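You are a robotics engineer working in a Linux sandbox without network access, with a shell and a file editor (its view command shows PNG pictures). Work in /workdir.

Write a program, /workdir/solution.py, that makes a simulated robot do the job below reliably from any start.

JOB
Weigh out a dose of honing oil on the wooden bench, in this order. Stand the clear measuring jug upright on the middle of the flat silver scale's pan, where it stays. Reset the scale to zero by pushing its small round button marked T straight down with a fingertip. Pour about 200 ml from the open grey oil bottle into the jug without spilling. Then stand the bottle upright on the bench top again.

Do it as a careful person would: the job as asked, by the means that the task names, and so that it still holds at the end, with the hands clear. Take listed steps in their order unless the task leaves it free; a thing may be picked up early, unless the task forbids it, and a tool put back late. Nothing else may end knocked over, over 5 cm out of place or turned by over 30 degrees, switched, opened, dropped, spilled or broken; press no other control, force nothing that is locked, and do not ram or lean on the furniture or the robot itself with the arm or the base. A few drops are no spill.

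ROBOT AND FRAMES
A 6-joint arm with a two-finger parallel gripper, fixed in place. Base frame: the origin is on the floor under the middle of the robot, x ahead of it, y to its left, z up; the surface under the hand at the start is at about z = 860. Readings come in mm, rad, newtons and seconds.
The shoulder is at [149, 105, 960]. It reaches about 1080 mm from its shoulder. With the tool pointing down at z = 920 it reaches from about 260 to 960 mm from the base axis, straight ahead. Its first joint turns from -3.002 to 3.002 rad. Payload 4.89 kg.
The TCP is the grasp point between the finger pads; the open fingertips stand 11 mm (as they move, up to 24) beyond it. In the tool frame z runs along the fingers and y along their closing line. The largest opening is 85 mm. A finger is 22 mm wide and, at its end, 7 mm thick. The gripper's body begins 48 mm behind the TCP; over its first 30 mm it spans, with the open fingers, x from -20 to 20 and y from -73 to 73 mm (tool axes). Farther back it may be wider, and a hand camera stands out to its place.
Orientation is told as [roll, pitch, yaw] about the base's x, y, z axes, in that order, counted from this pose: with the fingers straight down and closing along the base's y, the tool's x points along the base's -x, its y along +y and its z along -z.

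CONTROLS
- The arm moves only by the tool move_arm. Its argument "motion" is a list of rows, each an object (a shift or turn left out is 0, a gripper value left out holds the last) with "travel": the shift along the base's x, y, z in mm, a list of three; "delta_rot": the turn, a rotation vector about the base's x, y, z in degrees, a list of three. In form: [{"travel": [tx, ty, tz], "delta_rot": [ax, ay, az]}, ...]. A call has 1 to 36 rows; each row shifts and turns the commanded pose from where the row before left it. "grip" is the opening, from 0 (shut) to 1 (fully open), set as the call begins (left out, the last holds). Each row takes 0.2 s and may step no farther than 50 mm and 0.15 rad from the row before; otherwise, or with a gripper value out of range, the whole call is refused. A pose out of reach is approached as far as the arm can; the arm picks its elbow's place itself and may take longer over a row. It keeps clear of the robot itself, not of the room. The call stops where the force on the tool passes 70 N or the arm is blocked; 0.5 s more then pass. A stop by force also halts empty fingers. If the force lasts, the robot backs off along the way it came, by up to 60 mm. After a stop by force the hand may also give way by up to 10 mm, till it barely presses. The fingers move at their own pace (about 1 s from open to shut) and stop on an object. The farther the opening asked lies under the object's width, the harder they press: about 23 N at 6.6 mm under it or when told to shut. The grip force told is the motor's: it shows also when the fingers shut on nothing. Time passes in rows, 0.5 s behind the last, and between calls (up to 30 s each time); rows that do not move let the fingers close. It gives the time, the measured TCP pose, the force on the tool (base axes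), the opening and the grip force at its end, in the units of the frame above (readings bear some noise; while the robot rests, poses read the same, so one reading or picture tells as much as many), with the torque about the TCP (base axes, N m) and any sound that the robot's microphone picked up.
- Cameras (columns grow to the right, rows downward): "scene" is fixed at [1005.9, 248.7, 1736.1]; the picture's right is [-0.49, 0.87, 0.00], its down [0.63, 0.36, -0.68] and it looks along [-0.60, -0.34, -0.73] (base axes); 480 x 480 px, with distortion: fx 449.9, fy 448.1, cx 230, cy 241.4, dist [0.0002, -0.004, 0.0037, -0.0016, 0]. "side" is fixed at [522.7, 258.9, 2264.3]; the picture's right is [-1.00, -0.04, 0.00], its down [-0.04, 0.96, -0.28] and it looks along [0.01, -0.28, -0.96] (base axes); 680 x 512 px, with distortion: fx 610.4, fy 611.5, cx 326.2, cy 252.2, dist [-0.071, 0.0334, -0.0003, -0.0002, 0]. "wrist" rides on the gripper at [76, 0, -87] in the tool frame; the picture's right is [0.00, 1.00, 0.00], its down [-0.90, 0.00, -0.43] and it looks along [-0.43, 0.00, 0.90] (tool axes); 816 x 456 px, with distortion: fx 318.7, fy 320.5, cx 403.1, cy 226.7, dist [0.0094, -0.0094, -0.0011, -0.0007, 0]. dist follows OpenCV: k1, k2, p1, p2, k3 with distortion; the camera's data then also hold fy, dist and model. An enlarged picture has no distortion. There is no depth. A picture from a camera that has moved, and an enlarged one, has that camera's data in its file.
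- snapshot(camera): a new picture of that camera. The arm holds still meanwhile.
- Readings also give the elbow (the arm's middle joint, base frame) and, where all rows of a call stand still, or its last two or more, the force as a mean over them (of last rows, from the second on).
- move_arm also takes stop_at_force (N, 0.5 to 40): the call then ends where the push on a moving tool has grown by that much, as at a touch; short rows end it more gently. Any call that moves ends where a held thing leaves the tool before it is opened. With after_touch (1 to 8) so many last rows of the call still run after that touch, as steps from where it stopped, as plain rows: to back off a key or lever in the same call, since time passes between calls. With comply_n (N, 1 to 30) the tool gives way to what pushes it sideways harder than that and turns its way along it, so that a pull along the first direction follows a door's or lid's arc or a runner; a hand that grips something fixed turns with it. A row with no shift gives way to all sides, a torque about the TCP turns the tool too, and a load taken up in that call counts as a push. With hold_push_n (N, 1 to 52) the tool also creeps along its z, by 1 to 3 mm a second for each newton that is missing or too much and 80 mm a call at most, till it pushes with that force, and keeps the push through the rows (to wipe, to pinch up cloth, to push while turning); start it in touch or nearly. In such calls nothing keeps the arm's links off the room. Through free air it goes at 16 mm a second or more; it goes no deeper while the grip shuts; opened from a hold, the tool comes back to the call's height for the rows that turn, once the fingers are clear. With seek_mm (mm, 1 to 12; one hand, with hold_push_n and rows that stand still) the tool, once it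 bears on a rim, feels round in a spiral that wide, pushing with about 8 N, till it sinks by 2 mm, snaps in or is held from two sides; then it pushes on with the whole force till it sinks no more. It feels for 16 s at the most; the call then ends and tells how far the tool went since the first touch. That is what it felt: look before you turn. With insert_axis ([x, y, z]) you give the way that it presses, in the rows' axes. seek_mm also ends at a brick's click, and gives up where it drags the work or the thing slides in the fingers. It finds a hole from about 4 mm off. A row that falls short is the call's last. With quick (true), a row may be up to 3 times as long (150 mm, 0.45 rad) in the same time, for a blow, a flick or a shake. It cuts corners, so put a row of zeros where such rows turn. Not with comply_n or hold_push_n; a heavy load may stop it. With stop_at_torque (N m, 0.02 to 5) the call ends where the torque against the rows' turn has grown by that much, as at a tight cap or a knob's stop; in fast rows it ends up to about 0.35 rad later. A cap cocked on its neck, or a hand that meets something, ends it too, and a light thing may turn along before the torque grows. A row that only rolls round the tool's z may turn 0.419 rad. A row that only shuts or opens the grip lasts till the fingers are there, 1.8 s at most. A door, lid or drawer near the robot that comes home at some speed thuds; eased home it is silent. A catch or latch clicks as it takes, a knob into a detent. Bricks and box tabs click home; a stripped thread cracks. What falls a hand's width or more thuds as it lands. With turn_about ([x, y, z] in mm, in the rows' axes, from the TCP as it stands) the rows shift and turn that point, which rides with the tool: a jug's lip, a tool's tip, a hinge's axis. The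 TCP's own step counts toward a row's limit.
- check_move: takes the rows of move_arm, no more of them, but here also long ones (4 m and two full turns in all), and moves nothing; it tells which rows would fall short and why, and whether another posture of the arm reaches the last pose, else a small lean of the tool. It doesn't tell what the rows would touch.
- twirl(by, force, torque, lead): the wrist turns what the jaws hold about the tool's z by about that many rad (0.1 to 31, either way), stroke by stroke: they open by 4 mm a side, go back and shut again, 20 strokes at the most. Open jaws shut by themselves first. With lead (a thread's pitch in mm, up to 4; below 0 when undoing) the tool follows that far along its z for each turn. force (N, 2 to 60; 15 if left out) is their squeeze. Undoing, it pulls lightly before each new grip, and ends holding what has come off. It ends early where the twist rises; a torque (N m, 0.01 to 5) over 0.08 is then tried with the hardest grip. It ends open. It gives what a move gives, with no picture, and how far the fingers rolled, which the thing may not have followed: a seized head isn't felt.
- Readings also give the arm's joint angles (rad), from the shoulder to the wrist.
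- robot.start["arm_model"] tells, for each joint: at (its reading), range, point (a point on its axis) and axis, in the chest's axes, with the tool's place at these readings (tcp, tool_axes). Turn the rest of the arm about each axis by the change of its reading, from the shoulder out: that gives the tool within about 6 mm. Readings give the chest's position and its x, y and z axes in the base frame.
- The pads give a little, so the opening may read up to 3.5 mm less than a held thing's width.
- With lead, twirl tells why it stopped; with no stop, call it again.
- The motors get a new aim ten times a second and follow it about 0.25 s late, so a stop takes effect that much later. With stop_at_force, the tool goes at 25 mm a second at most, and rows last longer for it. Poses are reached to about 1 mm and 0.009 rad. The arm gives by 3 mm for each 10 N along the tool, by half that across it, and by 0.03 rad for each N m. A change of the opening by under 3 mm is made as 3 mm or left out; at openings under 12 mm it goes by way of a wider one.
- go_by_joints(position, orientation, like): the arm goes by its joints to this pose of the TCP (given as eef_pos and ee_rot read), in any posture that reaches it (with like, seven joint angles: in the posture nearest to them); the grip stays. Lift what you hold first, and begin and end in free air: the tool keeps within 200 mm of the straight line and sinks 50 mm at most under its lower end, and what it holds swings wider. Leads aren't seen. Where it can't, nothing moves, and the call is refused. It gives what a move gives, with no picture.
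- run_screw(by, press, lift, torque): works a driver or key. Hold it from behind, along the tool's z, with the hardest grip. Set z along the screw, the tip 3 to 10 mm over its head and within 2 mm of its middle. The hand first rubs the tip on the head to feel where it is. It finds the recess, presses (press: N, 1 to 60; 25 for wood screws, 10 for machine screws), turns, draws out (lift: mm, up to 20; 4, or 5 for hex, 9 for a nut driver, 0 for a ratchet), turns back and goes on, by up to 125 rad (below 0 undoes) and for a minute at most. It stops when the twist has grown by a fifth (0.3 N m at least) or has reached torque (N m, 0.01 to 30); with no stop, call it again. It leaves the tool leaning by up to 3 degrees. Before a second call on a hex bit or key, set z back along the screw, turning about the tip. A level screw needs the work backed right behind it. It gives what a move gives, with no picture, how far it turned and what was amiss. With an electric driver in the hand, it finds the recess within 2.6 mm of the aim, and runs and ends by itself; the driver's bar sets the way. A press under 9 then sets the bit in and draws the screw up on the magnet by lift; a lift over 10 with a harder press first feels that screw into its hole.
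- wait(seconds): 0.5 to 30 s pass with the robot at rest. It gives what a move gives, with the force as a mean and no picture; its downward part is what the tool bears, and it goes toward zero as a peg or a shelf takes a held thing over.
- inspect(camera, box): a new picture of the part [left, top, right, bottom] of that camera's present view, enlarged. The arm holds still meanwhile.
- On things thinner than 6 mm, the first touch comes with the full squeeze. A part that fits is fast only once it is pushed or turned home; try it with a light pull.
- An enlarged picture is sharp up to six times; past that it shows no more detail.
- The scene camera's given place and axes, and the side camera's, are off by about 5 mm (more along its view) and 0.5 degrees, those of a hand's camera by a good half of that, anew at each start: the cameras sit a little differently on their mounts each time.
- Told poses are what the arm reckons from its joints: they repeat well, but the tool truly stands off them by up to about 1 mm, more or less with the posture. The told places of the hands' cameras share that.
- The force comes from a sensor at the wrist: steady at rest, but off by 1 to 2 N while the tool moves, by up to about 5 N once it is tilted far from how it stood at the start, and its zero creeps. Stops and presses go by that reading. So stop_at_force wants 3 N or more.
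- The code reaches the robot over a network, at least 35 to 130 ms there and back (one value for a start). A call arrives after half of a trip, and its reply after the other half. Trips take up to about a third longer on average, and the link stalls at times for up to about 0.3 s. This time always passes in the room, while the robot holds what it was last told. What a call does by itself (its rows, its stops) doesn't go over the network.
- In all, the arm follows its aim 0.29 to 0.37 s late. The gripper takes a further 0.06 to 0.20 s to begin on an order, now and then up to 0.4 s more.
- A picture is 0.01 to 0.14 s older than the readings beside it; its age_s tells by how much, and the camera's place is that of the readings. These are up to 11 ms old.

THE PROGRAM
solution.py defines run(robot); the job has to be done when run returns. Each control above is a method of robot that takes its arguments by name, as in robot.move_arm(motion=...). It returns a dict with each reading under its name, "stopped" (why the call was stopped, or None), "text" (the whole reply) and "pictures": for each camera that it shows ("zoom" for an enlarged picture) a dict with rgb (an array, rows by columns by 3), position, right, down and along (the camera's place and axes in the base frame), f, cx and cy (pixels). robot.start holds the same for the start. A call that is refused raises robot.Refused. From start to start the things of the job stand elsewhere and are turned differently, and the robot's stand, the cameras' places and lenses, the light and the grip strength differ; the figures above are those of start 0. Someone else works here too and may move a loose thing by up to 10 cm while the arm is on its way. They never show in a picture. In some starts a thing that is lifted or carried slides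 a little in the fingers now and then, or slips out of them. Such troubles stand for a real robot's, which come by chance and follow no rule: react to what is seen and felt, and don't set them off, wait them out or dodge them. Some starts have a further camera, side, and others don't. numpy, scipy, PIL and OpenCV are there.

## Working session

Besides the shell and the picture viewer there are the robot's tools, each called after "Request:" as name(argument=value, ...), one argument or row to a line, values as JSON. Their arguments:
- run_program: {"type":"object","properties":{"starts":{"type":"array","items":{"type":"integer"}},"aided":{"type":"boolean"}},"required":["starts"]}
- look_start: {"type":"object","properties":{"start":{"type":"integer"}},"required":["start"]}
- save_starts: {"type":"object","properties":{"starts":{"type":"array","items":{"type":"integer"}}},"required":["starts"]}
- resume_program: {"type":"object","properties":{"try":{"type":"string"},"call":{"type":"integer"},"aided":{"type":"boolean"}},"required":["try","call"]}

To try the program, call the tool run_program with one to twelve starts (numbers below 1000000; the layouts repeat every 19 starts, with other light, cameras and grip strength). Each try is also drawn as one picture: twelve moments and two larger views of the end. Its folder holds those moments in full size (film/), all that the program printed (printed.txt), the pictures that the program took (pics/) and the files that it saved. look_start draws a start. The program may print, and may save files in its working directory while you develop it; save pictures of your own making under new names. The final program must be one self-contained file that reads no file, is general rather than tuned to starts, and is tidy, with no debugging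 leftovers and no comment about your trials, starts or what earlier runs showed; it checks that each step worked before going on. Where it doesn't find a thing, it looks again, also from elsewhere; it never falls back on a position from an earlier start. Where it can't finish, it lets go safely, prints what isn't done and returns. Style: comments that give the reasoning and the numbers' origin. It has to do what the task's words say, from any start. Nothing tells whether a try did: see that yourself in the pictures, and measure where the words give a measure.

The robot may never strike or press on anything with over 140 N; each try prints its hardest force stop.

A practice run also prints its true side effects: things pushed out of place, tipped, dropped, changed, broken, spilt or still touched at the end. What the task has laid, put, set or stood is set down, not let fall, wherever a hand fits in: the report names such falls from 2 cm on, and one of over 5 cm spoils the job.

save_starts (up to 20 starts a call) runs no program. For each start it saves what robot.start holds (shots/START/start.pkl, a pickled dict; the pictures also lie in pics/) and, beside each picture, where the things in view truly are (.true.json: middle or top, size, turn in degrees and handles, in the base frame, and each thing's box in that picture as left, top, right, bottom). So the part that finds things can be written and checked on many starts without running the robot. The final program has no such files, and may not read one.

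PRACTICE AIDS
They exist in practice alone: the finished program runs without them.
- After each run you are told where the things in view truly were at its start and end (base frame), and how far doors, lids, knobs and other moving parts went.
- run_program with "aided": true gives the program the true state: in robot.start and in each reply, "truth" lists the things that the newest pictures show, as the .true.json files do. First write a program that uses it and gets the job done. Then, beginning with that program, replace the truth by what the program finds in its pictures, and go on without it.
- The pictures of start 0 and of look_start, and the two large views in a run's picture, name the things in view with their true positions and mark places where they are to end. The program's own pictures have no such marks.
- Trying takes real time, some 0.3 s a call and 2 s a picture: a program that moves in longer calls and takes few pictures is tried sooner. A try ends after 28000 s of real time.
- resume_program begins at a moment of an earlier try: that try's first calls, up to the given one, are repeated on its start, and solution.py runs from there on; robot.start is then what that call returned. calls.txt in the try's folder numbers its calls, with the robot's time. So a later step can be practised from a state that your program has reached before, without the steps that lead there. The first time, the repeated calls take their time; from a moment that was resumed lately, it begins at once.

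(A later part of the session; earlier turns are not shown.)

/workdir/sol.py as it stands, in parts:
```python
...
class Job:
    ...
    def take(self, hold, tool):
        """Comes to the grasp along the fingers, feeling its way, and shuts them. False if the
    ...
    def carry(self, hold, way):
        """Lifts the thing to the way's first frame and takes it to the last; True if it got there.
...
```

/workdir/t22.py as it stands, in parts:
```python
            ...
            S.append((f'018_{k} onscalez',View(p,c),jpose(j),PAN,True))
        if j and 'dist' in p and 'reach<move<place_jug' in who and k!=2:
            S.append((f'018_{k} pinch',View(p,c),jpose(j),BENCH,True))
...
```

Request:
run_program(
  starts=[12,13,14,15,16,17,18,0],
  aided=true,
)

```text
start 12: the program ran to its end; ended at 185 s after 156 calls; force stops 0; side effects: none; picture: runs/020_start12/film.png
truly, at the start (base frame, mm): measuring jug middle [526.0, -508.0, 932.0], turned -154.0 degrees; parts scale pan top [768.0, -241.0, 878.0], turned -90.0 degrees; parts scale tare button middle [664.0, -296.0, 879.0], slid to -0.0 (shut 0.0, open 2.0); honing oil bottle middle [605.0, -75.0, 971.0], turned 170.0 degrees; checking bench top top [840.0, -180.0, 860.0], turned 90.0 degrees
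truly, at the end (base frame, mm): measuring jug middle [782.0, -248.0, 950.0], turned -27.0 degrees; parts scale pan top [768.0, -241.0, 878.0], turned -90.0 degrees; parts scale tare button middle [664.0, -296.0, 879.0], slid to -0.0 (shut 0.0, open 2.0); honing oil bottle middle [570.0, -185.0, 971.0], turned -125.0 degrees; checking bench top top [840.0, -180.0, 860.0], turned 90.0 degrees; gauge plunger middle [1003.0, -180.0, 1056.0], slid to -0.0 (shut 0.0, open 28.0); parts scale middle [750.0, -241.0, 869.0], turned -90.0 degrees; honed gear blank middle [791.0, -6.0, 884.0], turned 110.0 degrees; honed gear blank middle [889.0, -6.0, 884.0], turned -20.0 degrees; green peg tray middle [840.0, -515.0, 893.0], turned -90.0 degrees
truly, parts that move: parts scale tare button slides from 0 (shut) to 2 (open) mm: -0 at the start, -0 to -0 on the way, -0 at the end; gauge plunger slides from 0 (shut) to 28 (open) mm: -0 at the start, -0 to -0 on the way, -0 at the end; top bench drawer slides from 0 (shut) to 420 (open) mm: 0 at the start, 0 to 0 on the way, 0 at the end; demagnetiser switch turns from 0 (shut) to 90 (open) degrees: 0 at the start, 0 to 0 on the way, 0 at the end
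DONE 178
robot time 184.2 calls 156 real 695 cpu 9 offset [-0.38 -0.48  6.  ]
{'move_arm': (74, 497), 'snapshot': (44, 90), 'inspect': (38, 99)}

start 13: the program ran to its end; ended at 182 s after 147 calls; force stops 0; side effects: none; picture: runs/020_start13/film.png
truly, at the start (base frame, mm): measuring jug middle [455.0, -530.0, 932.0], turned -67.0 degrees; parts scale pan top [792.0, -180.0, 878.0], turned -90.0 degrees; parts scale tare button middle [688.0, -235.0, 879.0], slid to -0.0 (shut 0.0, open 2.0); honing oil bottle middle [633.0, 210.0, 971.0], turned 80.0 degrees; checking bench top top [790.0, -180.0, 860.0], turned 90.0 degrees
truly, at the end (base frame, mm): measuring jug middle [801.0, -192.0, 950.0], turned -48.0 degrees; parts scale pan top [792.0, -180.0, 878.0], turned -90.0 degrees; parts scale tare button middle [688.0, -235.0, 879.0], slid to -0.0 (shut 0.0, open 2.0); honing oil bottle middle [590.0, -125.0, 971.0], turned 55.0 degrees; checking bench top top [790.0, -180.0, 860.0], turned 90.0 degrees; gauge plunger middle [953.0, -180.0, 1056.0], slid to -0.0 (shut 0.0, open 28.0); parts scale middle [774.0, -180.0, 869.0], turned -90.0 degrees; honed gear blank middle [815.0, 55.0, 884.0], turned 110.0 degrees; honed gear blank middle [913.0, 55.0, 884.0], turned -20.0 degrees
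truly, parts that move: parts scale tare button slides from 0 (shut) to 2 (open) mm: -0 at the start, -0 to -0 on the way, -0 at the end; gauge plunger slides from 0 (shut) to 28 (open) mm: -0 at the start, -0 to -0 on the way, -0 at the end; top bench drawer slides from 0 (shut) to 420 (open) mm: 0 at the start, 0 to 0 on the way, 0 at the end; demagnetiser switch turns from 0 (shut) to 90 (open) degrees: 0 at the start, 0 to 0 on the way, 0 at the end
DONE 181
robot time 181.4 calls 147 real 706 cpu 9 offset [-1.89 -1.09 -1.5 ]
{'move_arm': (65, 519), 'snapshot': (44, 87), 'inspect': (38, 90)}

start 14: the program ran to its end; ended at 253 s after 182 calls; force stops 0; side effects: none; picture: runs/020_start14/film.png
truly, at the start (base frame, mm): measuring jug middle [559.0, -133.0, 932.0], turned 116.0 degrees; parts scale pan top [816.0, -130.0, 878.0], turned -90.0 degrees; parts scale tare button middle [712.0, -185.0, 879.0], slid to -0.0 (shut 0.0, open 2.0); honing oil bottle middle [719.0, 96.0, 971.0], turned 112.0 degrees; checking bench top top [840.0, -130.0, 860.0], turned 90.0 degrees
truly, at the end (base frame, mm): measuring jug middle [824.0, -139.0, 950.0], turned -40.0 degrees; parts scale pan top [816.0, -130.0, 878.0], turned -90.0 degrees; parts scale tare button middle [712.0, -185.0, 879.0], slid to -0.0 (shut 0.0, open 2.0); honing oil bottle middle [613.0, -75.0, 971.0], turned 55.0 degrees; checking bench top top [840.0, -130.0, 860.0], turned 90.0 degrees; gauge plunger middle [1003.0, -130.0, 1056.0], slid to -0.0 (shut 0.0, open 28.0); parts scale middle [798.0, -130.0, 869.0], turned -90.0 degrees; honed gear blank middle [839.0, 105.0, 884.0], turned 110.0 degrees; honed gear blank middle [937.0, 105.0, 884.0],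 turned -20.0 degrees
truly, parts that move: parts scale tare button slides from 0 (shut) to 2 (open) mm: -0 at the start, -0 to -0 on the way, -0 at the end; gauge plunger slides from 0 (shut) to 28 (open) mm: -0 at the start, -0 to -0 on the way, -0 at the end; demagnetiser switch turns from 0 (shut) to 90 (open) degrees: 0 at the start, 0 to 0 on the way, 0 at the end
DONE 180
robot time 252.7 calls 182 real 787 cpu 10 offset [-2.55  0.59  3.  ]
{'move_arm': (93, 564), 'snapshot': (49, 106), 'inspect': (40, 106)}

start 15: the program ran to its end; ended at 172 s after 140 calls; force stops 0; side effects: none; picture: runs/020_start15/film.png
truly, at the start (base frame, mm): measuring jug middle [501.0, -456.0, 932.0], turned -128.0 degrees; parts scale pan top [743.0, -80.0, 878.0], turned -90.0 degrees; parts scale tare button middle [639.0, -135.0, 879.0], slid to -0.0 (shut 0.0, open 2.0); honing oil bottle middle [391.0, 73.0, 971.0], turned 70.0 degrees; checking bench top top [740.0, -80.0, 860.0], turned 90.0 degrees
truly, at the end (base frame, mm): measuring jug middle [754.0, -88.0, 950.0], turned -29.0 degrees; parts scale pan top [743.0, -80.0, 878.0], turned -90.0 degrees; parts scale tare button middle [639.0, -135.0, 879.0], slid to -0.0 (shut 0.0, open 2.0); honing oil bottle middle [543.0, -25.0, 971.0], turned 55.0 degrees; checking bench top top [740.0, -80.0, 860.0], turned 90.0 degrees; gauge plunger middle [903.0, -80.0, 1056.0], slid to -0.0 (shut 0.0, open 28.0); parts scale middle [725.0, -80.0, 869.0], turned -90.0 degrees; honed gear blank middle [766.0, 155.0, 884.0], turned 110.0 degrees; honed gear blank middle [864.0, 155.0, 884.0], turned -20.0 degrees
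truly, parts that move: parts scale tare button slides from 0 (shut) to 2 (open) mm: -0 at the start, -0 to -0 on the way, -0 at the end; gauge plunger slides from 0 (shut) to 28 (open) mm: -0 at the start, -0 to -0 on the way, -0 at the end; top bench drawer slides from 0 (shut) to 420 (open) mm: 0 at the start, 0 to 0 on the way, 0 at the end; demagnetiser switch turns from 0 (shut) to 90 (open) degrees: 0 at the start, 0 to 0 on the way, 0 at the end
DONE 186
robot time 171.2 calls 140 real 705 cpu 8 offset [ 2.94  2.57 -3.  ]
{'move_arm': (63, 502), 'snapshot': (41, 96), 'inspect': (36, 99)}

start 16: the program ran to its end; ended at 246 s after 188 calls; force stops 0; side effects: none; picture: runs/020_start16/film.png
truly, at the start (base frame, mm): measuring jug middle [564.0, -468.0, 932.0], turned 80.0 degrees; parts scale pan top [718.0, -133.0, 878.0], turned -90.0 degrees; parts scale tare button middle [614.0, -188.0, 879.0], slid to -0.0 (shut 0.0, open 2.0); honing oil bottle middle [490.0, -45.0, 971.0], turned -41.0 degrees; checking bench top top [790.0, -80.0, 860.0], turned 90.0 degrees
truly, at the end (base frame, mm): measuring jug middle [728.0, -144.0, 950.0], turned -45.0 degrees; parts scale pan top [718.0, -133.0, 878.0], turned -90.0 degrees; parts scale tare button middle [614.0, -188.0, 879.0], slid to -0.0 (shut 0.0, open 2.0); honing oil bottle middle [518.0, -79.0, 971.0], turned -124.0 degrees; checking bench top top [790.0, -80.0, 860.0], turned 90.0 degrees; gauge plunger middle [953.0, -80.0, 1056.0], slid to -0.0 (shut 0.0, open 28.0); parts scale middle [700.0, -133.0, 869.0], turned -90.0 degrees; honed gear blank middle [741.0, 102.0, 884.0], turned 110.0 degrees; honed gear blank middle [839.0, 102.0, 884.0], turned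 -20.0 degrees; green peg tray middle [790.0, -415.0, 893.0], turned -90.0 degrees
truly, parts that move: parts scale tare button slides from 0 (shut) to 2 (open) mm: -0 at the start, -0 to -0 on the way, -0 at the end; gauge plunger slides from 0 (shut) to 28 (open) mm: -0 at the start, -0 to -0 on the way, -0 at the end; top bench drawer slides from 0 (shut) to 420 (open) mm: 0 at the start, 0 to 0 on the way, 0 at the end; demagnetiser switch turns from 0 (shut) to 90 (open) degrees: 0 at the start, 0 to 0 on the way, 0 at the end
DONE 180
robot time 245.1 calls 188 real 786 cpu 10 offset [-1.6   2.25  4.5 ]
{'move_arm': (90, 530), 'snapshot': (54, 127), 'inspect': (44, 121)}

start 17: the program ran to its end; ended at 155 s after 141 calls; force stops 0; side effects: none; picture: runs/020_start17/film.png
truly, at the start (base frame, mm): measuring jug middle [557.0, -420.0, 932.0], turned 60.0 degrees; parts scale pan top [707.0, -130.0, 878.0], turned -90.0 degrees; parts scale tare button middle [603.0, -185.0, 879.0], slid to -0.0 (shut 0.0, open 2.0); honing oil bottle middle [563.0, 120.0, 971.0], turned -92.0 degrees; checking bench top top [840.0, -130.0, 860.0], turned 90.0 degrees
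truly, at the end (base frame, mm): measuring jug middle [717.0, -141.0, 950.0], turned -44.0 degrees; parts scale pan top [707.0, -130.0, 878.0], turned -90.0 degrees; parts scale tare button middle [603.0, -185.0, 879.0], slid to -0.0 (shut 0.0, open 2.0); honing oil bottle middle [510.0, -70.0, 971.0], turned -125.0 degrees; checking bench top top [840.0, -130.0, 860.0], turned 90.0 degrees; gauge plunger middle [1003.0, -130.0, 1056.0], slid to -0.0 (shut 0.0, open 28.0); parts scale middle [689.0, -130.0, 869.0], turned -90.0 degrees; honed gear blank middle [730.0, 105.0, 884.0], turned 110.0 degrees; honed gear blank middle [828.0, 105.0, 884.0], turned -20.0 degrees
truly, parts that move: parts scale tare button slides from 0 (shut) to 2 (open) mm: -0 at the start, -0 to -0 on the way, -0 at the end; gauge plunger slides from 0 (shut) to 28 (open) mm: -0 at the start, -0 to -0 on the way, -0 at the end; top bench drawer slides from 0 (shut) to 420 (open) mm: 0 at the start, 0 to 0 on the way, 0 at the end; demagnetiser switch turns from 0 (shut) to 90 (open) degrees: 0 at the start, 0 to 0 on the way, 0 at the end
DONE 178
robot time 154.5 calls 141 real 659 cpu 9 offset [-3.59  1.02  6.  ]
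{'move_arm': (62, 471), 'snapshot': (42, 87), 'inspect': (37, 92)}

start 18: the program ran to its end; ended at 231 s after 178 calls; force stops 0; side effects: none; picture: runs/020_start18/film.png
truly, at the start (base frame, mm): measuring jug middle [476.0, -480.0, 932.0], turned 84.0 degrees; parts scale pan top [718.0, -178.0, 878.0], turned -90.0 degrees; parts scale tare button middle [614.0, -233.0, 879.0], slid to -0.0 (shut 0.0, open 2.0); honing oil bottle middle [533.0, 110.0, 971.0], turned -177.0 degrees; checking bench top top [790.0, -130.0, 860.0], turned 90.0 degrees
truly, at the end (base frame, mm): measuring jug middle [727.0, -188.0, 950.0], turned -39.0 degrees; parts scale pan top [718.0, -178.0, 878.0], turned -90.0 degrees; parts scale tare button middle [614.0, -233.0, 879.0], slid to -0.0 (shut 0.0, open 2.0); honing oil bottle middle [516.0, -125.0, 971.0], turned -125.0 degrees; checking bench top top [790.0, -130.0, 860.0], turned 90.0 degrees; gauge plunger middle [953.0, -130.0, 1056.0], slid to -0.0 (shut 0.0, open 28.0); parts scale middle [700.0, -178.0, 869.0], turned -90.0 degrees; honed gear blank middle [741.0, 57.0, 884.0], turned 110.0 degrees; honed gear blank middle [839.0, 57.0, 884.0], turned -20.0 degrees; green peg tray middle [790.0, -465.0, 893.0], turned -90.0 degrees
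truly, parts that move: parts scale tare button slides from 0 (shut) to 2 (open) mm: -0 at the start, -0 to -0 on the way, -0 at the end; gauge plunger slides from 0 (shut) to 28 (open) mm: -0 at the start, -0 to -0 on the way, -0 at the end; top bench drawer slides from 0 (shut) to 420 (open) mm: 0 at the start, 0 to 0 on the way, 0 at the end; demagnetiser switch turns from 0 (shut) to 90 (open) degrees: 0 at the start, 0 to 0 on the way, 0 at the end
DONE 181
robot time 230.1 calls 178 real 777 cpu 10 offset [ 4.25 -1.84  1.5 ]
{'move_arm': (86, 553), 'snapshot': (50, 107), 'inspect': (42, 106)}

start 0: the program ran to its end; ended at 175 s after 140 calls; force stops 0; side effects: none; picture: runs/020_start0/film.png
truly, at the start (base frame, mm): measuring jug middle [503.0, -449.0, 932.0], turned 89.0 degrees; parts scale pan top [718.0, -206.0, 878.0], turned -90.0 degrees; parts scale tare button middle [614.0, -261.0, 879.0], slid to -0.0 (shut 0.0, open 2.0); honing oil bottle middle [600.0, 195.0, 971.0], turned -109.0 degrees; checking bench top top [790.0, -180.0, 860.0], turned 90.0 degrees
truly, at the end (base frame, mm): measuring jug middle [728.0, -216.0, 950.0], turned -44.0 degrees; parts scale pan top [718.0, -206.0, 878.0], turned -90.0 degrees; parts scale tare button middle [614.0, -261.0, 879.0], slid to -0.0 (shut 0.0, open 2.0); honing oil bottle middle [519.0, -151.0, 971.0], turned -124.0 degrees; checking bench top top [790.0, -180.0, 860.0], turned 90.0 degrees; gauge plunger middle [953.0, -180.0, 1056.0], slid to -0.0 (shut 0.0, open 28.0); parts scale middle [700.0, -206.0, 869.0], turned -90.0 degrees; honed gear blank middle [741.0, 29.0, 884.0], turned 110.0 degrees; honed gear blank middle [839.0, 29.0, 884.0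], turned -20.0 degrees
truly, parts that move: parts scale tare button slides from 0 (shut) to 2 (open) mm: -0 at the start, -0 to -0 on the way, -0 at the end; gauge plunger slides from 0 (shut) to 28 (open) mm: -0 at the start, -0 to -0 on the way, -0 at the end; top bench drawer slides from 0 (shut) to 420 (open) mm: 0 at the start, 0 to 0 on the way, 0 at the end; demagnetiser switch turns from 0 (shut) to 90 (open) degrees: 0 at the start, 0 to 0 on the way, 0 at the end
DONE 179
robot time 175.0 calls 140 real 710 cpu 8 offset [1.52 1.76 1.5 ]
{'move_arm': (63, 517), 'snapshot': (41, 92), 'inspect': (36, 94)}
```

```bash
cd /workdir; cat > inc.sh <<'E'
#!/bin/bash
# incidents of a run
for d in "$@"; do echo "== $d"
grep -E "left the tool|thud|False|None err|follow<carry.*stopped|follow<take.*stopped|read_display \(None" $d/log.txt | sed -e 's/M \[[^]]*\]//; s/the force on the tool changed by as much as was ask.\?//' | cut -c1-210 | uniq -c | cut -c5-
grep -E "grip<set_down" -B1 $d/log.txt | grep -oE "(jug|tle) \[.*" | paste - - 
echo "held:" $(grep fit_held $d/log.txt | python -c "
import sys,numpy as np
v=[np.array(l.split('[')[1].split(']')[0].split(),float) for l in sys.stdin]
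print(v[0],'max',max(np.linalg.norm(x) for x in v[1:]).round(1),len(v))" 2>/dev/null) "reads:" $(grep read_display $d/log.txt | grep -oE "\([0-9None]+" | tr -d '(' | uniq | tr '\n' ' ')
done
E
chmod +x inc.sh; ./inc.sh runs/020_*
```

```text
== runs/020_start0
  1 54 follow<take<pour_once<pour_oil 18 t 101.0 [593.3, 182.7, 961.7] F [0.6, 2.7, 1.1]  gap 85.1 0.0  stopped in row 18:   tle [15.  2. 14.] tilt 0 foot 860.0
jug [-15.  52.  44.] tilt 0 foot 878.0	jug [-15.  52.  45.] tilt 0 foot 878.0
tle [17.  0. 13.] tilt 0 foot 860.0	tle [16.  0. 13.] tilt 0 foot 860.0
held: [-3. 0. 1.] max 2.2 25 reads: 0 3 13 27 44 58 72 88 104 122 139 157 171 179
== runs/020_start12
  1 67 follow<take<pour_once<pour_oil 18 t 123.1 [597.3, -89.8, 961.6] F [-0.8, -0.3, -0.6]  gap 85.1 0.1  stopped in row 18:   tle [15.  1. 14.] tilt 0 foot 860.0
jug [-15.  53.  48.] tilt 0 foot 878.0	jug [-15.  53.  49.] tilt 0 foot 878.0
tle [ -1.  -0. 112.] tilt 0 foot 860.0	tle [ -0.  -1. 112.] tilt 0 foot 860.0
tle [16. -0. 15.] tilt 0 foot 862.0	tle [12.  0. 15.] tilt 0 foot 860.0
held: [ 1. 2. -2.] max 2.9 26 reads: 0 6 22 39 53 69 86 101 118 136 154 168 179 178
== runs/020_start13
  1    still jug [ 4.  -5.5 39. ] 0.08 False
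  1 61 follow<take<pour_once<pour_oil 18 t 114.5 [632.2, 194.8, 962.1] F [-0.5, 0.4, 1.8]  gap 84.8 0.0  stopped in row 18:   tle [14. -2. 13.] tilt 0 foot 860.0
jug [-15.  52.  44.] tilt 0 foot 878.0	jug [-15.  52.  43.] tilt 0 foot 878.0
tle [15.  0. 13.] tilt 1 foot 860.0	tle [14. -1. 14.] tilt 0 foot 860.0
held: [ 0.5 -2. 3. ] max 2.0 25 reads: 0 3 16 32 46 58 73 90 107 123 136 152 169 182 181
== runs/020_start14
  1    still jug [-18.  -12.5   3. ] 0.05 False
jug [-14.  53.  46.] tilt 1 foot 877.0	jug [-14.  53.  47.] tilt 0 foot 878.0
tle [ -0.  -0. 122.] tilt 0 foot 860.0	tle [ -1.   1. 123.] tilt 0 foot 860.0
tle [  0.   0. 111.] tilt 0 foot 860.0	tle [  1.   0. 112.] tilt 0 foot 860.0
tle [ -1.  -0. 111.] tilt 0 foot 860.0	tle [ -0.   1. 112.] tilt 0 foot 860.0
tle [16. -0. 12.] tilt 0 foot 860.0	tle [15. -0. 13.] tilt 0 foot 860.0
held: [ 0. 2. -2.] max 2.0 24 reads: 0 4 19 36 52 69 87 101 117 135 154 169 180
== runs/020_start15
jug [-15.  53.  44.] tilt 1 foot 878.0	jug [-14.  52.  45.] tilt 0 foot 878.0
tle [16. -1. 12.] tilt 0 foot 860.0	tle [16.  0. 13.] tilt 0 foot 860.0
held: [-1. 4. 6.] max 2.0 25 reads: 0 5 19 34 48 62 81 96 115 130 148 165 176 186
== runs/020_start16
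  1    still jug [-3.   4.5 29. ] 0.05 False
  1 75 follow<take<pour_once<pour_oil 18 t 136.9 [486.2, -62.0, 961.3] F [3.0, 2.4, -1.3]  gap 85.1 0.0  stopped in row 18:   tle [15. -0. 14.] tilt 0 foot 860.0
  1 105 follow<take<pour_once<pour_oil 18 t 178.6 [507.8, -93.0, 962.0] F [2.2, 1.7, -0.2]  gap 85.1 0.0  stopped in row 18:   tle [15. -0. 14.] tilt 0 foot 860.0
jug [-14.  54.  43.] tilt 0 foot 878.0	jug [-15.  54.  43.] tilt 0 foot 878.0
tle [  0.  -1. 111.] tilt 0 foot 860.0	tle [  0.  -4. 112.] tilt 0 foot 860.0
tle [ 1. -1. 19.] tilt 0 foot 860.0	tle [ 0. -1. 20.] tilt 0 foot 860.0
tle [16. -1. 14.] tilt 0 foot 860.0	tle [15. -0. 14.] tilt 0 foot 860.0
held: [-3.5 2. -2. ] max 14.9 26 reads: 0 3 17 31 46 66 80 100 118 133 152 168 180
== runs/020_start17
  1 53 follow<take<pour_once<pour_oil 18 t 92.8 [562.6, 104.8, 961.1] F [-1.9, -1.4, 0.5]  gap 85.1 0.0  stopped in row 18:   tle [16. -0. 14.] tilt 0 foot 860.0
jug [-15.  53.  45.] tilt 0 foot 878.0	jug [-15.  53.  45.] tilt 0 foot 878.0
tle [ 8.  0. 17.] tilt 1 foot 860.0	tle [ 6.  1. 20.] tilt 0 foot 860.0
held: [ 0.5 0. -3. ] max 2.8 26 reads: 0 2 14 28 42 54 70 87 101 119 134 150 166 178
== runs/020_start18
  1 67 follow<take<pour_once<pour_oil 18 t 125.6 [529.1, 93.9, 961.9] F [2.7, 2.0, -0.7]  gap 85.2 0.1  stopped in row 18:   tle [15.  0. 14.] tilt 0 foot 860.0
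jug [-14.  55.  45.] tilt 0 foot 878.0	jug [-14.  53.  46.] tilt 0 foot 878.0
tle [ -0.  -1. 111.] tilt 0 foot 860.0	tle [ -1.  -1. 113.] tilt 0 foot 860.0
tle [-8. -0. 23.] tilt 0 foot 860.0	tle [-9. -1. 23.] tilt 0 foot 860.0
tle [15.  0. 13.] tilt 0 foot 860.0	tle [14.  0. 13.] tilt 0 foot 860.0
held: [2. 4. 1.] max 6.2 25 reads: 0 3 16 34 49 63 79 98 119 133 150 167 180 181
```

```bash
cd /workdir; for k in 14 16; do echo == $k; grep -vE "snapshot|inspect|dose<|read_display|   fit |look_at|fit_held|survey|press_button" runs/020_start$k/log.txt | sed -e 's/M \[[^]]*\]//; s/the force on the tool changed by as much as was ask.\?//; s/<pour_oil//;s/<place_jug//' | cut -c1-190 | grep -vE "look scale" ; done
```

```text
== 14
   look bottle [716.   95.7 112.8] -> [719.9  96.  110.4] err (array([0.9, 0. ]), np.float64(-1.6))
   look jug [ 562.  -145.5  116. ] -> [ 565.5 -146.5  117. ] err (array([-0.51,  0.88]), np.float64(1.0))
20 follow<travel<take<move 19 t 34.0 [619.3, -119.6, 1038.9] F [-0.3, 0.0, 0.1]  gap 42.8 0.0    
   still jug [-18.  -12.5   3. ] 0.05 False
   look jug [ 565.5 -146.5  117. ] -> [ 530.  -239.5  116. ] err (array([-0.01,  0.88]), np.float64(0.0))
28 follow<travel<take<move 19 t 46.6 [583.0, -212.6, 1039.9] F [-0.2, 0.0, -0.1]  gap 42.8 0.1     jug [-14.  53. 111.] tilt 0 foot 860.0
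   still jug [-0.5  2.   0. ] 0.23 True
30 follow<take<move 14 t 50.3 [580.0, -215.3, 972.6] F [0.2, 0.2, 0.3]  gap 42.8 0.1     jug [-16.  53.  44.] tilt 0 foot 860.0
31 grip<take<move 1 t 52.1 [580.0, -215.3, 972.8] F [0.07, -0.21, 0.47]  gap 5.3 33.1     jug [-14.  53.  43.] tilt 0 foot 860.0
32 follow<carry<move 4 t 53.7 [580.2, -215.3, 996.6] F [0.0, 0.0, -2.1]  gap 5.3 32.8     jug [-14.  52.  44.] tilt 1 foot 881.0
33 follow<carry<move 36 t 61.6 [583.0, -220.2, 1015.4] F [-0.3, -0.6, -1.8]  gap 4.8 31.7     jug [-14.  54.  46.] tilt 1 foot 899.0
34 follow<carry<move 17 t 70.7 [774.8, -169.1, 1014.8] F [-0.1, -0.1, -1.8]  gap 4.8 32.7     jug [-14.  53.  46.] tilt 1 foot 898.0
35 follow<shift<set_down<move 5 t 72.5 [774.6, -169.1, 998.4] F [-0.1, -0.1, -1.5]  gap 4.8 32.9     jug [-14.  53.  47.] tilt 1 foot 881.0
36 follow<shift<set_down<move 16 t 74.1 [774.8, -169.4, 993.6] F [0.3, 0.2, -1.0]  gap 4.8 33.3  stopped in row 5:    jug [-14.  53.  46.] tilt 1 foot 877.0
37 grip<set_down<move 1 t 75.7 [774.8, -169.3, 993.6] F [-0.12, 0.15, -0.14]  gap 42.8 0.0     jug [-14.  53.  47.] tilt 0 foot 878.0
38 follow<set_down<move 5 t 77.5 [772.2, -172.5, 1060.4] F [-0.4, 0.2, 0.3]  gap 42.8 0.0     jug [-14.  53. 114.] tilt 0 foot 878.0
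   look jug [ 813.52 -128.51  -44.69] -> [ 812.52 -129.51  319.  ] err (array([ 0.78, -0.8 ]), np.float64(-1.0))
   look bottle [719.9  96.  110.4] -> [720.1  96.  110.8] err (array([1.1, 0. ]), np.float64(-1.2))
57 follow<travel<take<move 16 t 105.6 [720.9, 95.9, 1141.0] F [0.1, -0.1, -0.1]  gap 85.2 0.0    
   still bottle [-1.  1.  0.] 0.34 True
59 follow<take<move 14 t 109.3 [720.0, 95.5, 1076.6] F [0.3, 0.4, 0.2]  gap 85.2 0.2     tle [ -0.   1. 106.] tilt 0 foot 860.0
60 grip<take<move 1 t 111.8 [719.5, 95.4, 1077.0] F [-0.78, 0.0, 1.89]  gap 37.6 35.0     tle [ -1.   0. 105.] tilt 0 foot 860.0
61 follow<carry<move 3 t 113.9 [720.0, 96.0, 1094.1] F [-0.9, -0.2, 1.8]  gap 34.0 34.8     tle [ -0.  -0. 122.] tilt 0 foot 860.0
62 follow<shift<set_down<move 3 t 115.1 [719.8, 95.9, 1094.1] F [-0.7, 0.3, 0.1]  gap 34.0 34.9  stopped in row 3:    tle [ -0.  -0. 122.] tilt 0 foot 860.0
63 grip<set_down<move 1 t 116.9 [719.9, 96.0, 1093.9] F [-0.16, 0.19, -0.26]  gap 84.8 0.0     tle [ -1.   1. 123.] tilt 0 foot 860.0
64 follow<set_down<move 5 t 118.6 [720.1, 95.5, 1159.1] F [-0.3, 0.1, -0.4]  gap 85.2 0.1    
   look bottle [720.1   96.96 110.81] -> [720.    96.56 110.8 ] err (array([ 1.  , -0.44]), np.float64(-1.2))
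68 follow<travel<take<move 16 t 127.0 [719.6, 95.7, 1141.8] F [0.2, -0.3, 0.0]  gap 84.8 0.1    
   still bottle [0. 1. 0.] 0.37 True
70 follow<take<move 14 t 130.7 [720.2, 97.1, 1075.6] F [0.0, -0.1, 0.4]  gap 84.8 0.1     tle [ -0.   1. 105.] tilt 0 foot 860.0
71 grip<take<move 1 t 133.2 [719.7, 97.0, 1076.1] F [-0.49, -0.03, 0.58]  gap 38.1 34.4     tle [  0.  -0. 104.] tilt 0 foot 860.0
72 follow<carry<move 3 t 135.2 [720.6, 97.5, 1093.8] F [0.1, 0.1, -9.7]  gap 34.0 34.9     tle [  0.   1. 112.] tilt 1 foot 870.0
73 follow<carry<move 24 t 140.8 [679.4, 55.1, 1093.7] F [0.4, 0.0, -9.6]  gap 33.7 33.0     tle [ -0.   1. 112.] tilt 0 foot 870.0
74 follow<shift<set_down<move 3 t 142.2 [678.9, 54.6, 1083.4] F [-0.1, -0.3, -7.4]  gap 33.7 33.8     tle [ -1.   1. 111.] tilt 0 foot 860.0
75 follow<shift<set_down<move 16 t 143.5 [678.9, 54.5, 1083.4] F [0.0, 0.2, -7.4]  gap 33.7 33.3  stopped in row 3:    tle [  0.   0. 111.] tilt 0 foot 860.0
76 grip<set_down<move 1 t 145.3 [678.7, 55.5, 1083.5] F [0.02, 0.13, -1.52]  gap 85.2 0.1     tle [  1.   0. 112.] tilt 0 foot 860.0
77 follow<set_down<move 5 t 147.1 [678.5, 54.5, 1148.3] F [0.3, 0.2, -0.2]  gap 85.2 0.2    
   look bottle [680.44  56.02  80.1 ] -> [678.74  55.02  87.  ] err (array([-0.26,  0.02]), np.float64(0.0))
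81 follow<travel<take<move 13 t 154.2 [679.7, 54.6, 1141.3] F [0.3, 0.6, 0.0]  gap 85.2 0.0    
   still bottle [-1.  1.  0.] 0.33 True
83 follow<take<move 14 t 157.9 [678.6, 54.7, 1075.4] F [0.1, 0.2, 0.3]  gap 85.2 0.1     tle [ -0.  -0. 104.] tilt 0 foot 860.0
84 grip<take<move 1 t 159.7 [678.4, 54.7, 1075.5] F [-0.3, 0.35, 0.53]  gap 38.1 35.4     tle [ -0.  -1. 104.] tilt 0 foot 860.0
85 follow<carry<move 3 t 161.1 [678.6, 55.0, 1092.2] F [-0.3, -0.2, -9.0]  gap 34.0 34.2     tle [ -1.   0. 111.] tilt 0 foot 869.0
86 follow<carry<move 24 t 166.7 [659.8, 35.7, 1095.6] F [-0.2, 0.4, -8.9]  gap 34.0 35.3     tle [ -1.  -0. 112.] tilt 0 foot 872.0
87 follow<shift<set_down<move 4 t 168.2 [659.8, 35.6, 1083.3] F [-0.4, -0.1, -7.2]  gap 34.0 34.6     tle [ -1.  -0. 111.] tilt 0 foot 860.0
88 follow<shift<set_down<move 16 t 169.5 [659.7, 35.5, 1083.2] F [-0.7, 0.0, -7.0]  gap 34.0 34.6  stopped in row 3:    tle [ -1.  -0. 111.] tilt 0 foot 860.0
89 grip<set_down<move 1 t 171.5 [659.9, 35.5, 1083.3] F [-0.16, -0.06, -1.34]  gap 84.8 0.1     tle [ -0.   1. 112.] tilt 0 foot 860.0
90 follow<set_down<move 5 t 173.3 [658.8, 35.9, 1148.1] F [-0.7, 0.0, -0.1]  gap 84.8 0.0    
   look bottle [659.73  35.27  80.1 ] -> [660.03  35.57  79.6 ] err (array([ 0.03, -0.43]), np.float64(-0.4))
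94 follow<travel<take<pour_once 17 t 181.1 [643.2, -58.3, 1150.2] F [3.5, -1.9, 1.8]  gap 84.8 0.0    
   still bottle [-1.  0.  0.] 0.47 True
96 follow<travel<take<pour_once 5 t 183.3 [642.6, -58.5, 1025.6] F [3.1, -2.4, 2.4]  gap 84.8 0.1     tle [-18.   0. 109.] tilt 0 foot 860.0
   still bottle [-2. -6.  0.] 0.32 True
98 follow<take<pour_once 1 t 184.4 [642.8, -58.5, 991.2] F [3.1, -2.4, 2.3]  gap 84.8 0.1     tle [14.  0. 97.] tilt 0 foot 860.0
99 follow<take<pour_once 18 t 188.8 [656.8, 20.7, 961.5] F [2.6, -5.2, 3.9]  gap 84.8 0.2     tle [15.  0. 13.] tilt 0 foot 860.0
100 grip<take<pour_once 1 t 191.1 [657.0, 21.0, 961.3] F [2.49, -4.97, 5.12]  gap 57.1 35.2     tle [15. -0. 13.] tilt 0 foot 860.0
102 follow<carry<pour_once 4 t 193.2 [656.9, 20.7, 985.8] F [3.1, -2.5, -7.1]  gap 57.1 34.8     tle [16. -0. 13.] tilt 0 foot 884.0
103 follow<carry<pour_once 24 t 199.0 [602.7, -89.6, 985.0] F [1.2, -0.7, -7.3]  gap 57.1 34.1     tle [16.  0. 13.] tilt 0 foot 883.0
105 follow<tip<pour_once 23 t 204.5 [683.1, -106.2, 1079.6] F [0.6, -1.1, -8.1]  gap 57.1 34.7     tle [15.  0. 13.] tilt 55 foot 960.0
171 follow<tip<pour_once 32 t 238.0 [603.6, -89.2, 986.0] F [1.1, -1.3, -5.1]  gap 57.1 34.8     tle [15.  0. 13.] tilt 0 foot 884.0
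172 follow<shift<set_down<pour_once 5 t 239.8 [603.5, -89.0, 969.1] F [0.7, -1.1, -4.8]  gap 57.1 34.8     tle [15. -0. 12.] tilt 0 foot 868.0
173 follow<shift<set_down<pour_once 16 t 241.7 [603.4, -89.1, 961.5] F [0.8, -0.9, -2.5]  gap 57.1 34.8  stopped in row 7:    tle [16. -0. 12.] tilt 0 foot 860.0
174 grip<set_down<pour_once 1 t 243.3 [603.4, -89.2, 961.5] F [1.19, -0.99, 1.28]  gap 85.2 0.0     tle [15. -0. 13.] tilt 0 foot 860.0
175 follow<set_down<pour_once 6 t 245.3 [557.3, -154.5, 990.0] F [1.5, -0.8, 2.1]  gap 85.2 0.1     tle [15. -1. 98.] tilt 0 foot 860.0
   look bottle [612.66 -76.23  54.8 ] -> [613.66 -75.53  55.4 ] err (array([ 0.66, -0.53]), np.float64(0.4))
== 16
   look bottle [490.7 -46.7 139.6] -> [489.4 -45.7 138.8] err (array([-0.6, -0.7]), np.float64(-0.2))
   look jug [ 559.  -487.5   81. ] -> [ 560. -484.   80.] err (array([-1.22, -0.24]), np.float64(0.0))
20 follow<travel<take<move 10 t 33.7 [618.5, -493.5, 1040.9] F [0.6, 0.5, 0.3]  gap 42.5 0.0    
   still jug [-3.   4.5 29. ] 0.05 False
   look jug [ 560. -484.   80.] -> [ 568.5 -398.    81. ] err (array([-1. , -0.2]), np.float64(0.0))
28 follow<travel<take<move 15 t 44.5 [627.0, -406.6, 1039.8] F [0.5, 0.6, 0.5]  gap 42.5 0.1     jug [-16.  51. 111.] tilt 0 foot 860.0
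   still jug [  1.   0. -23.] 0.2 True
30 follow<take<move 14 t 48.4 [624.6, -406.3, 972.1] F [0.5, 0.5, 0.1]  gap 42.5 0.1     jug [-16.  53.  43.] tilt 0 foot 860.0
31 grip<take<move 1 t 50.2 [624.6, -406.2, 972.3] F [0.59, 0.48, 0.05]  gap 5.2 25.0     jug [-16.  52.  42.] tilt 0 foot 860.0
32 follow<carry<move 4 t 51.8 [623.7, -407.6, 997.3] F [0.6, 0.6, -2.1]  gap 5.2 25.2     jug [-16.  51.  43.] tilt 1 foot 883.0
33 follow<carry<move 36 t 60.6 [631.9, -234.1, 1014.6] F [0.1, 0.7, -1.6]  gap 5.2 25.1     jug [-15.  54.  44.] tilt 1 foot 900.0
34 follow<carry<move 12 t 64.5 [677.8, -173.0, 1014.8] F [0.0, 0.5, -1.9]  gap 5.2 25.6     jug [-14.  53.  44.] tilt 1 foot 901.0
35 follow<shift<set_down<move 5 t 66.3 [677.7, -173.2, 997.6] F [0.7, 0.8, -1.4]  gap 5.2 25.1     jug [-15.  54.  44.] tilt 1 foot 884.0
36 follow<shift<set_down<move 16 t 68.4 [677.9, -173.4, 990.3] F [0.3, 0.6, 0.9]  gap 5.2 25.5  stopped in row 7:    jug [-14.  54.  43.] tilt 0 foot 878.0
37 grip<set_down<move 1 t 70.2 [677.4, -172.7, 990.1] F [0.37, 0.78, 0.05]  gap 42.8 0.0     jug [-15.  54.  43.] tilt 0 foot 878.0
38 follow<set_down<move 5 t 71.9 [675.0, -175.4, 1057.2] F [0.9, 0.7, -0.2]  gap 42.8 0.1     jug [-15.  54. 110.] tilt 0 foot 878.0
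   look jug [ 717.52 -133.72  -45.32] -> [ 717.02 -135.22  314.  ] err (array([ 0.33, -2.54]), np.float64(-1.0))
   look bottle [489.4 -45.7 138.8] -> [489.7 -45.7 138.8] err (array([-0.3, -0.7]), np.float64(-0.2))
57 follow<travel<take<move 20 t 100.8 [489.2, -45.3, 1141.6] F [0.0, 0.5, -0.4]  gap 85.1 0.0    
   still bottle [1. 1. 0.] 0.4 True
59 follow<take<move 14 t 104.6 [489.5, -45.5, 1076.1] F [0.0, 0.4, 0.4]  gap 85.1 0.0     tle [  0.  -0. 105.] tilt 0 foot 860.0
60 grip<take<move 1 t 107.1 [489.6, -45.4, 1076.3] F [0.23, 0.59, 0.23]  gap 38.0 27.0     tle [  0.  -0. 105.] tilt 0 foot 860.0
61 follow<carry<move 3 t 109.1 [489.3, -46.0, 1093.4] F [0.7, 0.7, -9.3]  gap 34.0 26.8     tle [ -0.  -1. 111.] tilt 0 foot 870.0
62 follow<carry<move 24 t 114.7 [490.2, -45.8, 1093.6] F [0.3, 0.9, -9.4]  gap 34.0 26.9     tle [ -0.  -1. 112.] tilt 0 foot 870.0
63 follow<shift<set_down<move 3 t 116.1 [490.1, -45.9, 1083.6] F [0.2, 0.3, -9.0]  gap 34.0 27.0     tle [ -0.  -2. 112.] tilt 0 foot 860.0
64 follow<shift<set_down<move 16 t 117.5 [489.9, -45.5, 1083.1] F [0.4, 1.0, -8.6]  gap 34.0 26.5  stopped in row 3:    tle [  0.  -1. 111.] tilt 0 foot 860.0
65 grip<set_down<move 1 t 119.3 [489.9, -45.3, 1083.1] F [0.37, 0.46, -1.7]  gap 85.1 0.2     tle [  0.  -4. 112.] tilt 0 foot 860.0
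66 follow<set_down<move 5 t 121.1 [489.3, -45.4, 1147.9] F [0.6, 0.9, -0.4]  gap 85.1 0.0    
   look bottle [489.02 -45.25  65.09] -> [492.02 -47.55  67.  ] err (array([-0.98, -0.55]), np.float64(0.0))
70 follow<travel<take<pour_once 18 t 128.9 [455.2, -135.4, 1149.9] F [3.6, 2.5, -0.8]  gap 85.1 0.0    
   still bottle [1. 1. 0.] 0.48 True
72 follow<travel<take<pour_once 5 t 130.9 [454.4, -135.9, 1025.9] F [2.9, 2.2, -1.2]  gap 85.1 0.0     tle [-18.   0. 110.] tilt 0 foot 860.0
   still bottle [-1. -4.  0.] 0.39 True
74 follow<take<pour_once 1 t 132.2 [454.3, -135.8, 991.6] F [3.2, 1.4, -1.2]  gap 85.1 0.0     tle [14.  1. 98.] tilt 0 foot 860.0
75 follow<take<pour_once 18 t 136.9 [486.2, -62.0, 961.3] F [3.0, 2.4, -1.3]  gap 85.1 0.0  stopped in row 18:   tle [15. -0. 14.] tilt 0 foot 860.0
76 grip<take<pour_once 1 t 139.1 [486.2, -62.1, 961.5] F [4.09, 1.31, -1.34]  gap 57.2 26.7     tle [17. -1. 15.] tilt 0 foot 860.0
78 follow<carry<pour_once 4 t 141.0 [485.2, -61.7, 985.3] F [3.1, 2.1, -10.1]  gap 57.2 26.9     tle [ 2. -1. 20.] tilt 0 foot 868.0
79 follow<carry<pour_once 24 t 146.7 [507.3, -94.3, 986.4] F [2.5, 3.0, -10.2]  gap 57.2 27.2     tle [ 1.  0. 19.] tilt 1 foot 869.0
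81 follow<shift<set_down<pour_once 5 t 148.5 [507.6, -94.9, 977.2] F [2.6, 2.7, -9.4]  gap 57.2 27.1  stopped in row 5:    tle [ 1. -1. 19.] tilt 0 foot 860.0
82 grip<set_down<pour_once 1 t 149.9 [507.6, -95.0, 977.3] F [2.57, 2.6, -2.23]  gap 85.1 0.1     tle [ 0. -1. 20.] tilt 0 foot 860.0
83 follow<set_down<pour_once 6 t 151.9 [462.0, -160.3, 1005.4] F [2.7, 2.4, -1.0]  gap 85.1 0.1     tle [  1.  -1. 105.] tilt 0 foot 860.0
   look bottle [517.29 -80.61  55.13] -> [516.99 -79.91  54.6 ] err (array([-1.01, -0.91]), np.float64(-0.4))
   look jug [ 717.02 -135.22  314.  ] -> [ 717.02 -135.22  314.  ] err (array([ 0.33, -2.54]), np.float64(-1.0))
   look bottle [516.99 -79.91  54.6 ] -> [517.29 -80.21  54.6 ] err (array([-0.71, -1.21]), np.float64(-0.4))
100 follow<travel<take<pour_once 19 t 170.8 [462.0, -158.1, 1149.2] F [2.4, 2.9, -0.6]  gap 85.1 0.0    
   still bottle [1. 1. 0.] 0.45 True
102 follow<travel<take<pour_once 5 t 172.8 [462.1, -158.1, 1025.5] F [2.1, 2.2, -0.9]  gap 85.1 0.0     tle [-18.  -0. 110.] tilt 0 foot 860.0
   still bottle [-2. -3.  0.] 0.37 True
104 follow<take<pour_once 1 t 173.9 [462.1, -158.0, 992.1] F [2.7, 2.1, -0.7]  gap 85.1 0.1     tle [13. -0. 98.] tilt 0 foot 860.0
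105 follow<take<pour_once 18 t 178.6 [507.8, -93.0, 962.0] F [2.2, 1.7, -0.2]  gap 85.1 0.0  stopped in row 18:   tle [15. -0. 14.] tilt 0 foot 860.0
106 grip<take<pour_once 1 t 180.9 [508.3, -93.4, 962.1] F [2.83, 1.6, -0.38]  gap 57.2 26.7     tle [16. -1. 14.] tilt 0 foot 860.0
108 follow<carry<pour_once 3 t 182.6 [507.4, -93.4, 985.8] F [2.1, 2.3, -10.2]  gap 57.2 27.2     tle [15. -1. 14.] tilt 0 foot 883.0
109 follow<carry<pour_once 24 t 188.2 [508.1, -95.3, 986.1] F [2.0, 2.5, -9.9]  gap 57.2 27.0     tle [16. -1. 14.] tilt 1 foot 884.0
111 follow<tip<pour_once 23 t 193.8 [588.1, -112.0, 1077.1] F [1.2, 2.6, -10.7]  gap 57.2 26.6     tle [15. -1. 14.] tilt 55 foot 957.0
177 follow<tip<pour_once 32 t 230.3 [507.4, -94.6, 985.7] F [2.5, 2.8, -8.4]  gap 57.2 26.6     tle [15. -1. 14.] tilt 0 foot 883.0
178 follow<shift<set_down<pour_once 5 t 232.1 [507.5, -94.3, 969.3] F [2.1, 2.8, -8.2]  gap 57.2 26.7     tle [15. -1. 14.] tilt 0 foot 867.0
179 follow<shift<set_down<pour_once 16 t 233.9 [507.6, -94.5, 962.1] F [1.9, 2.2, -6.2]  gap 57.2 26.3  stopped in row 6:    tle [16. -1. 14.] tilt 0 foot 860.0
180 grip<set_down<pour_once 1 t 235.3 [507.6, -94.5, 962.1] F [2.1, 2.39, -1.64]  gap 85.1 0.1     tle [15. -0. 14.] tilt 0 foot 860.0
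181 follow<set_down<pour_once 6 t 237.3 [461.7, -160.0, 991.6] F [2.6, 2.6, -1.2]  gap 85.1 0.0     tle [ 15.  -0. 100.] tilt 0 foot 860.0
   look bottle [516.5  -82.03  55.  ] -> [517.5  -80.33  55.4 ] err (array([-0.5 , -1.33]), np.float64(-0.6))
```

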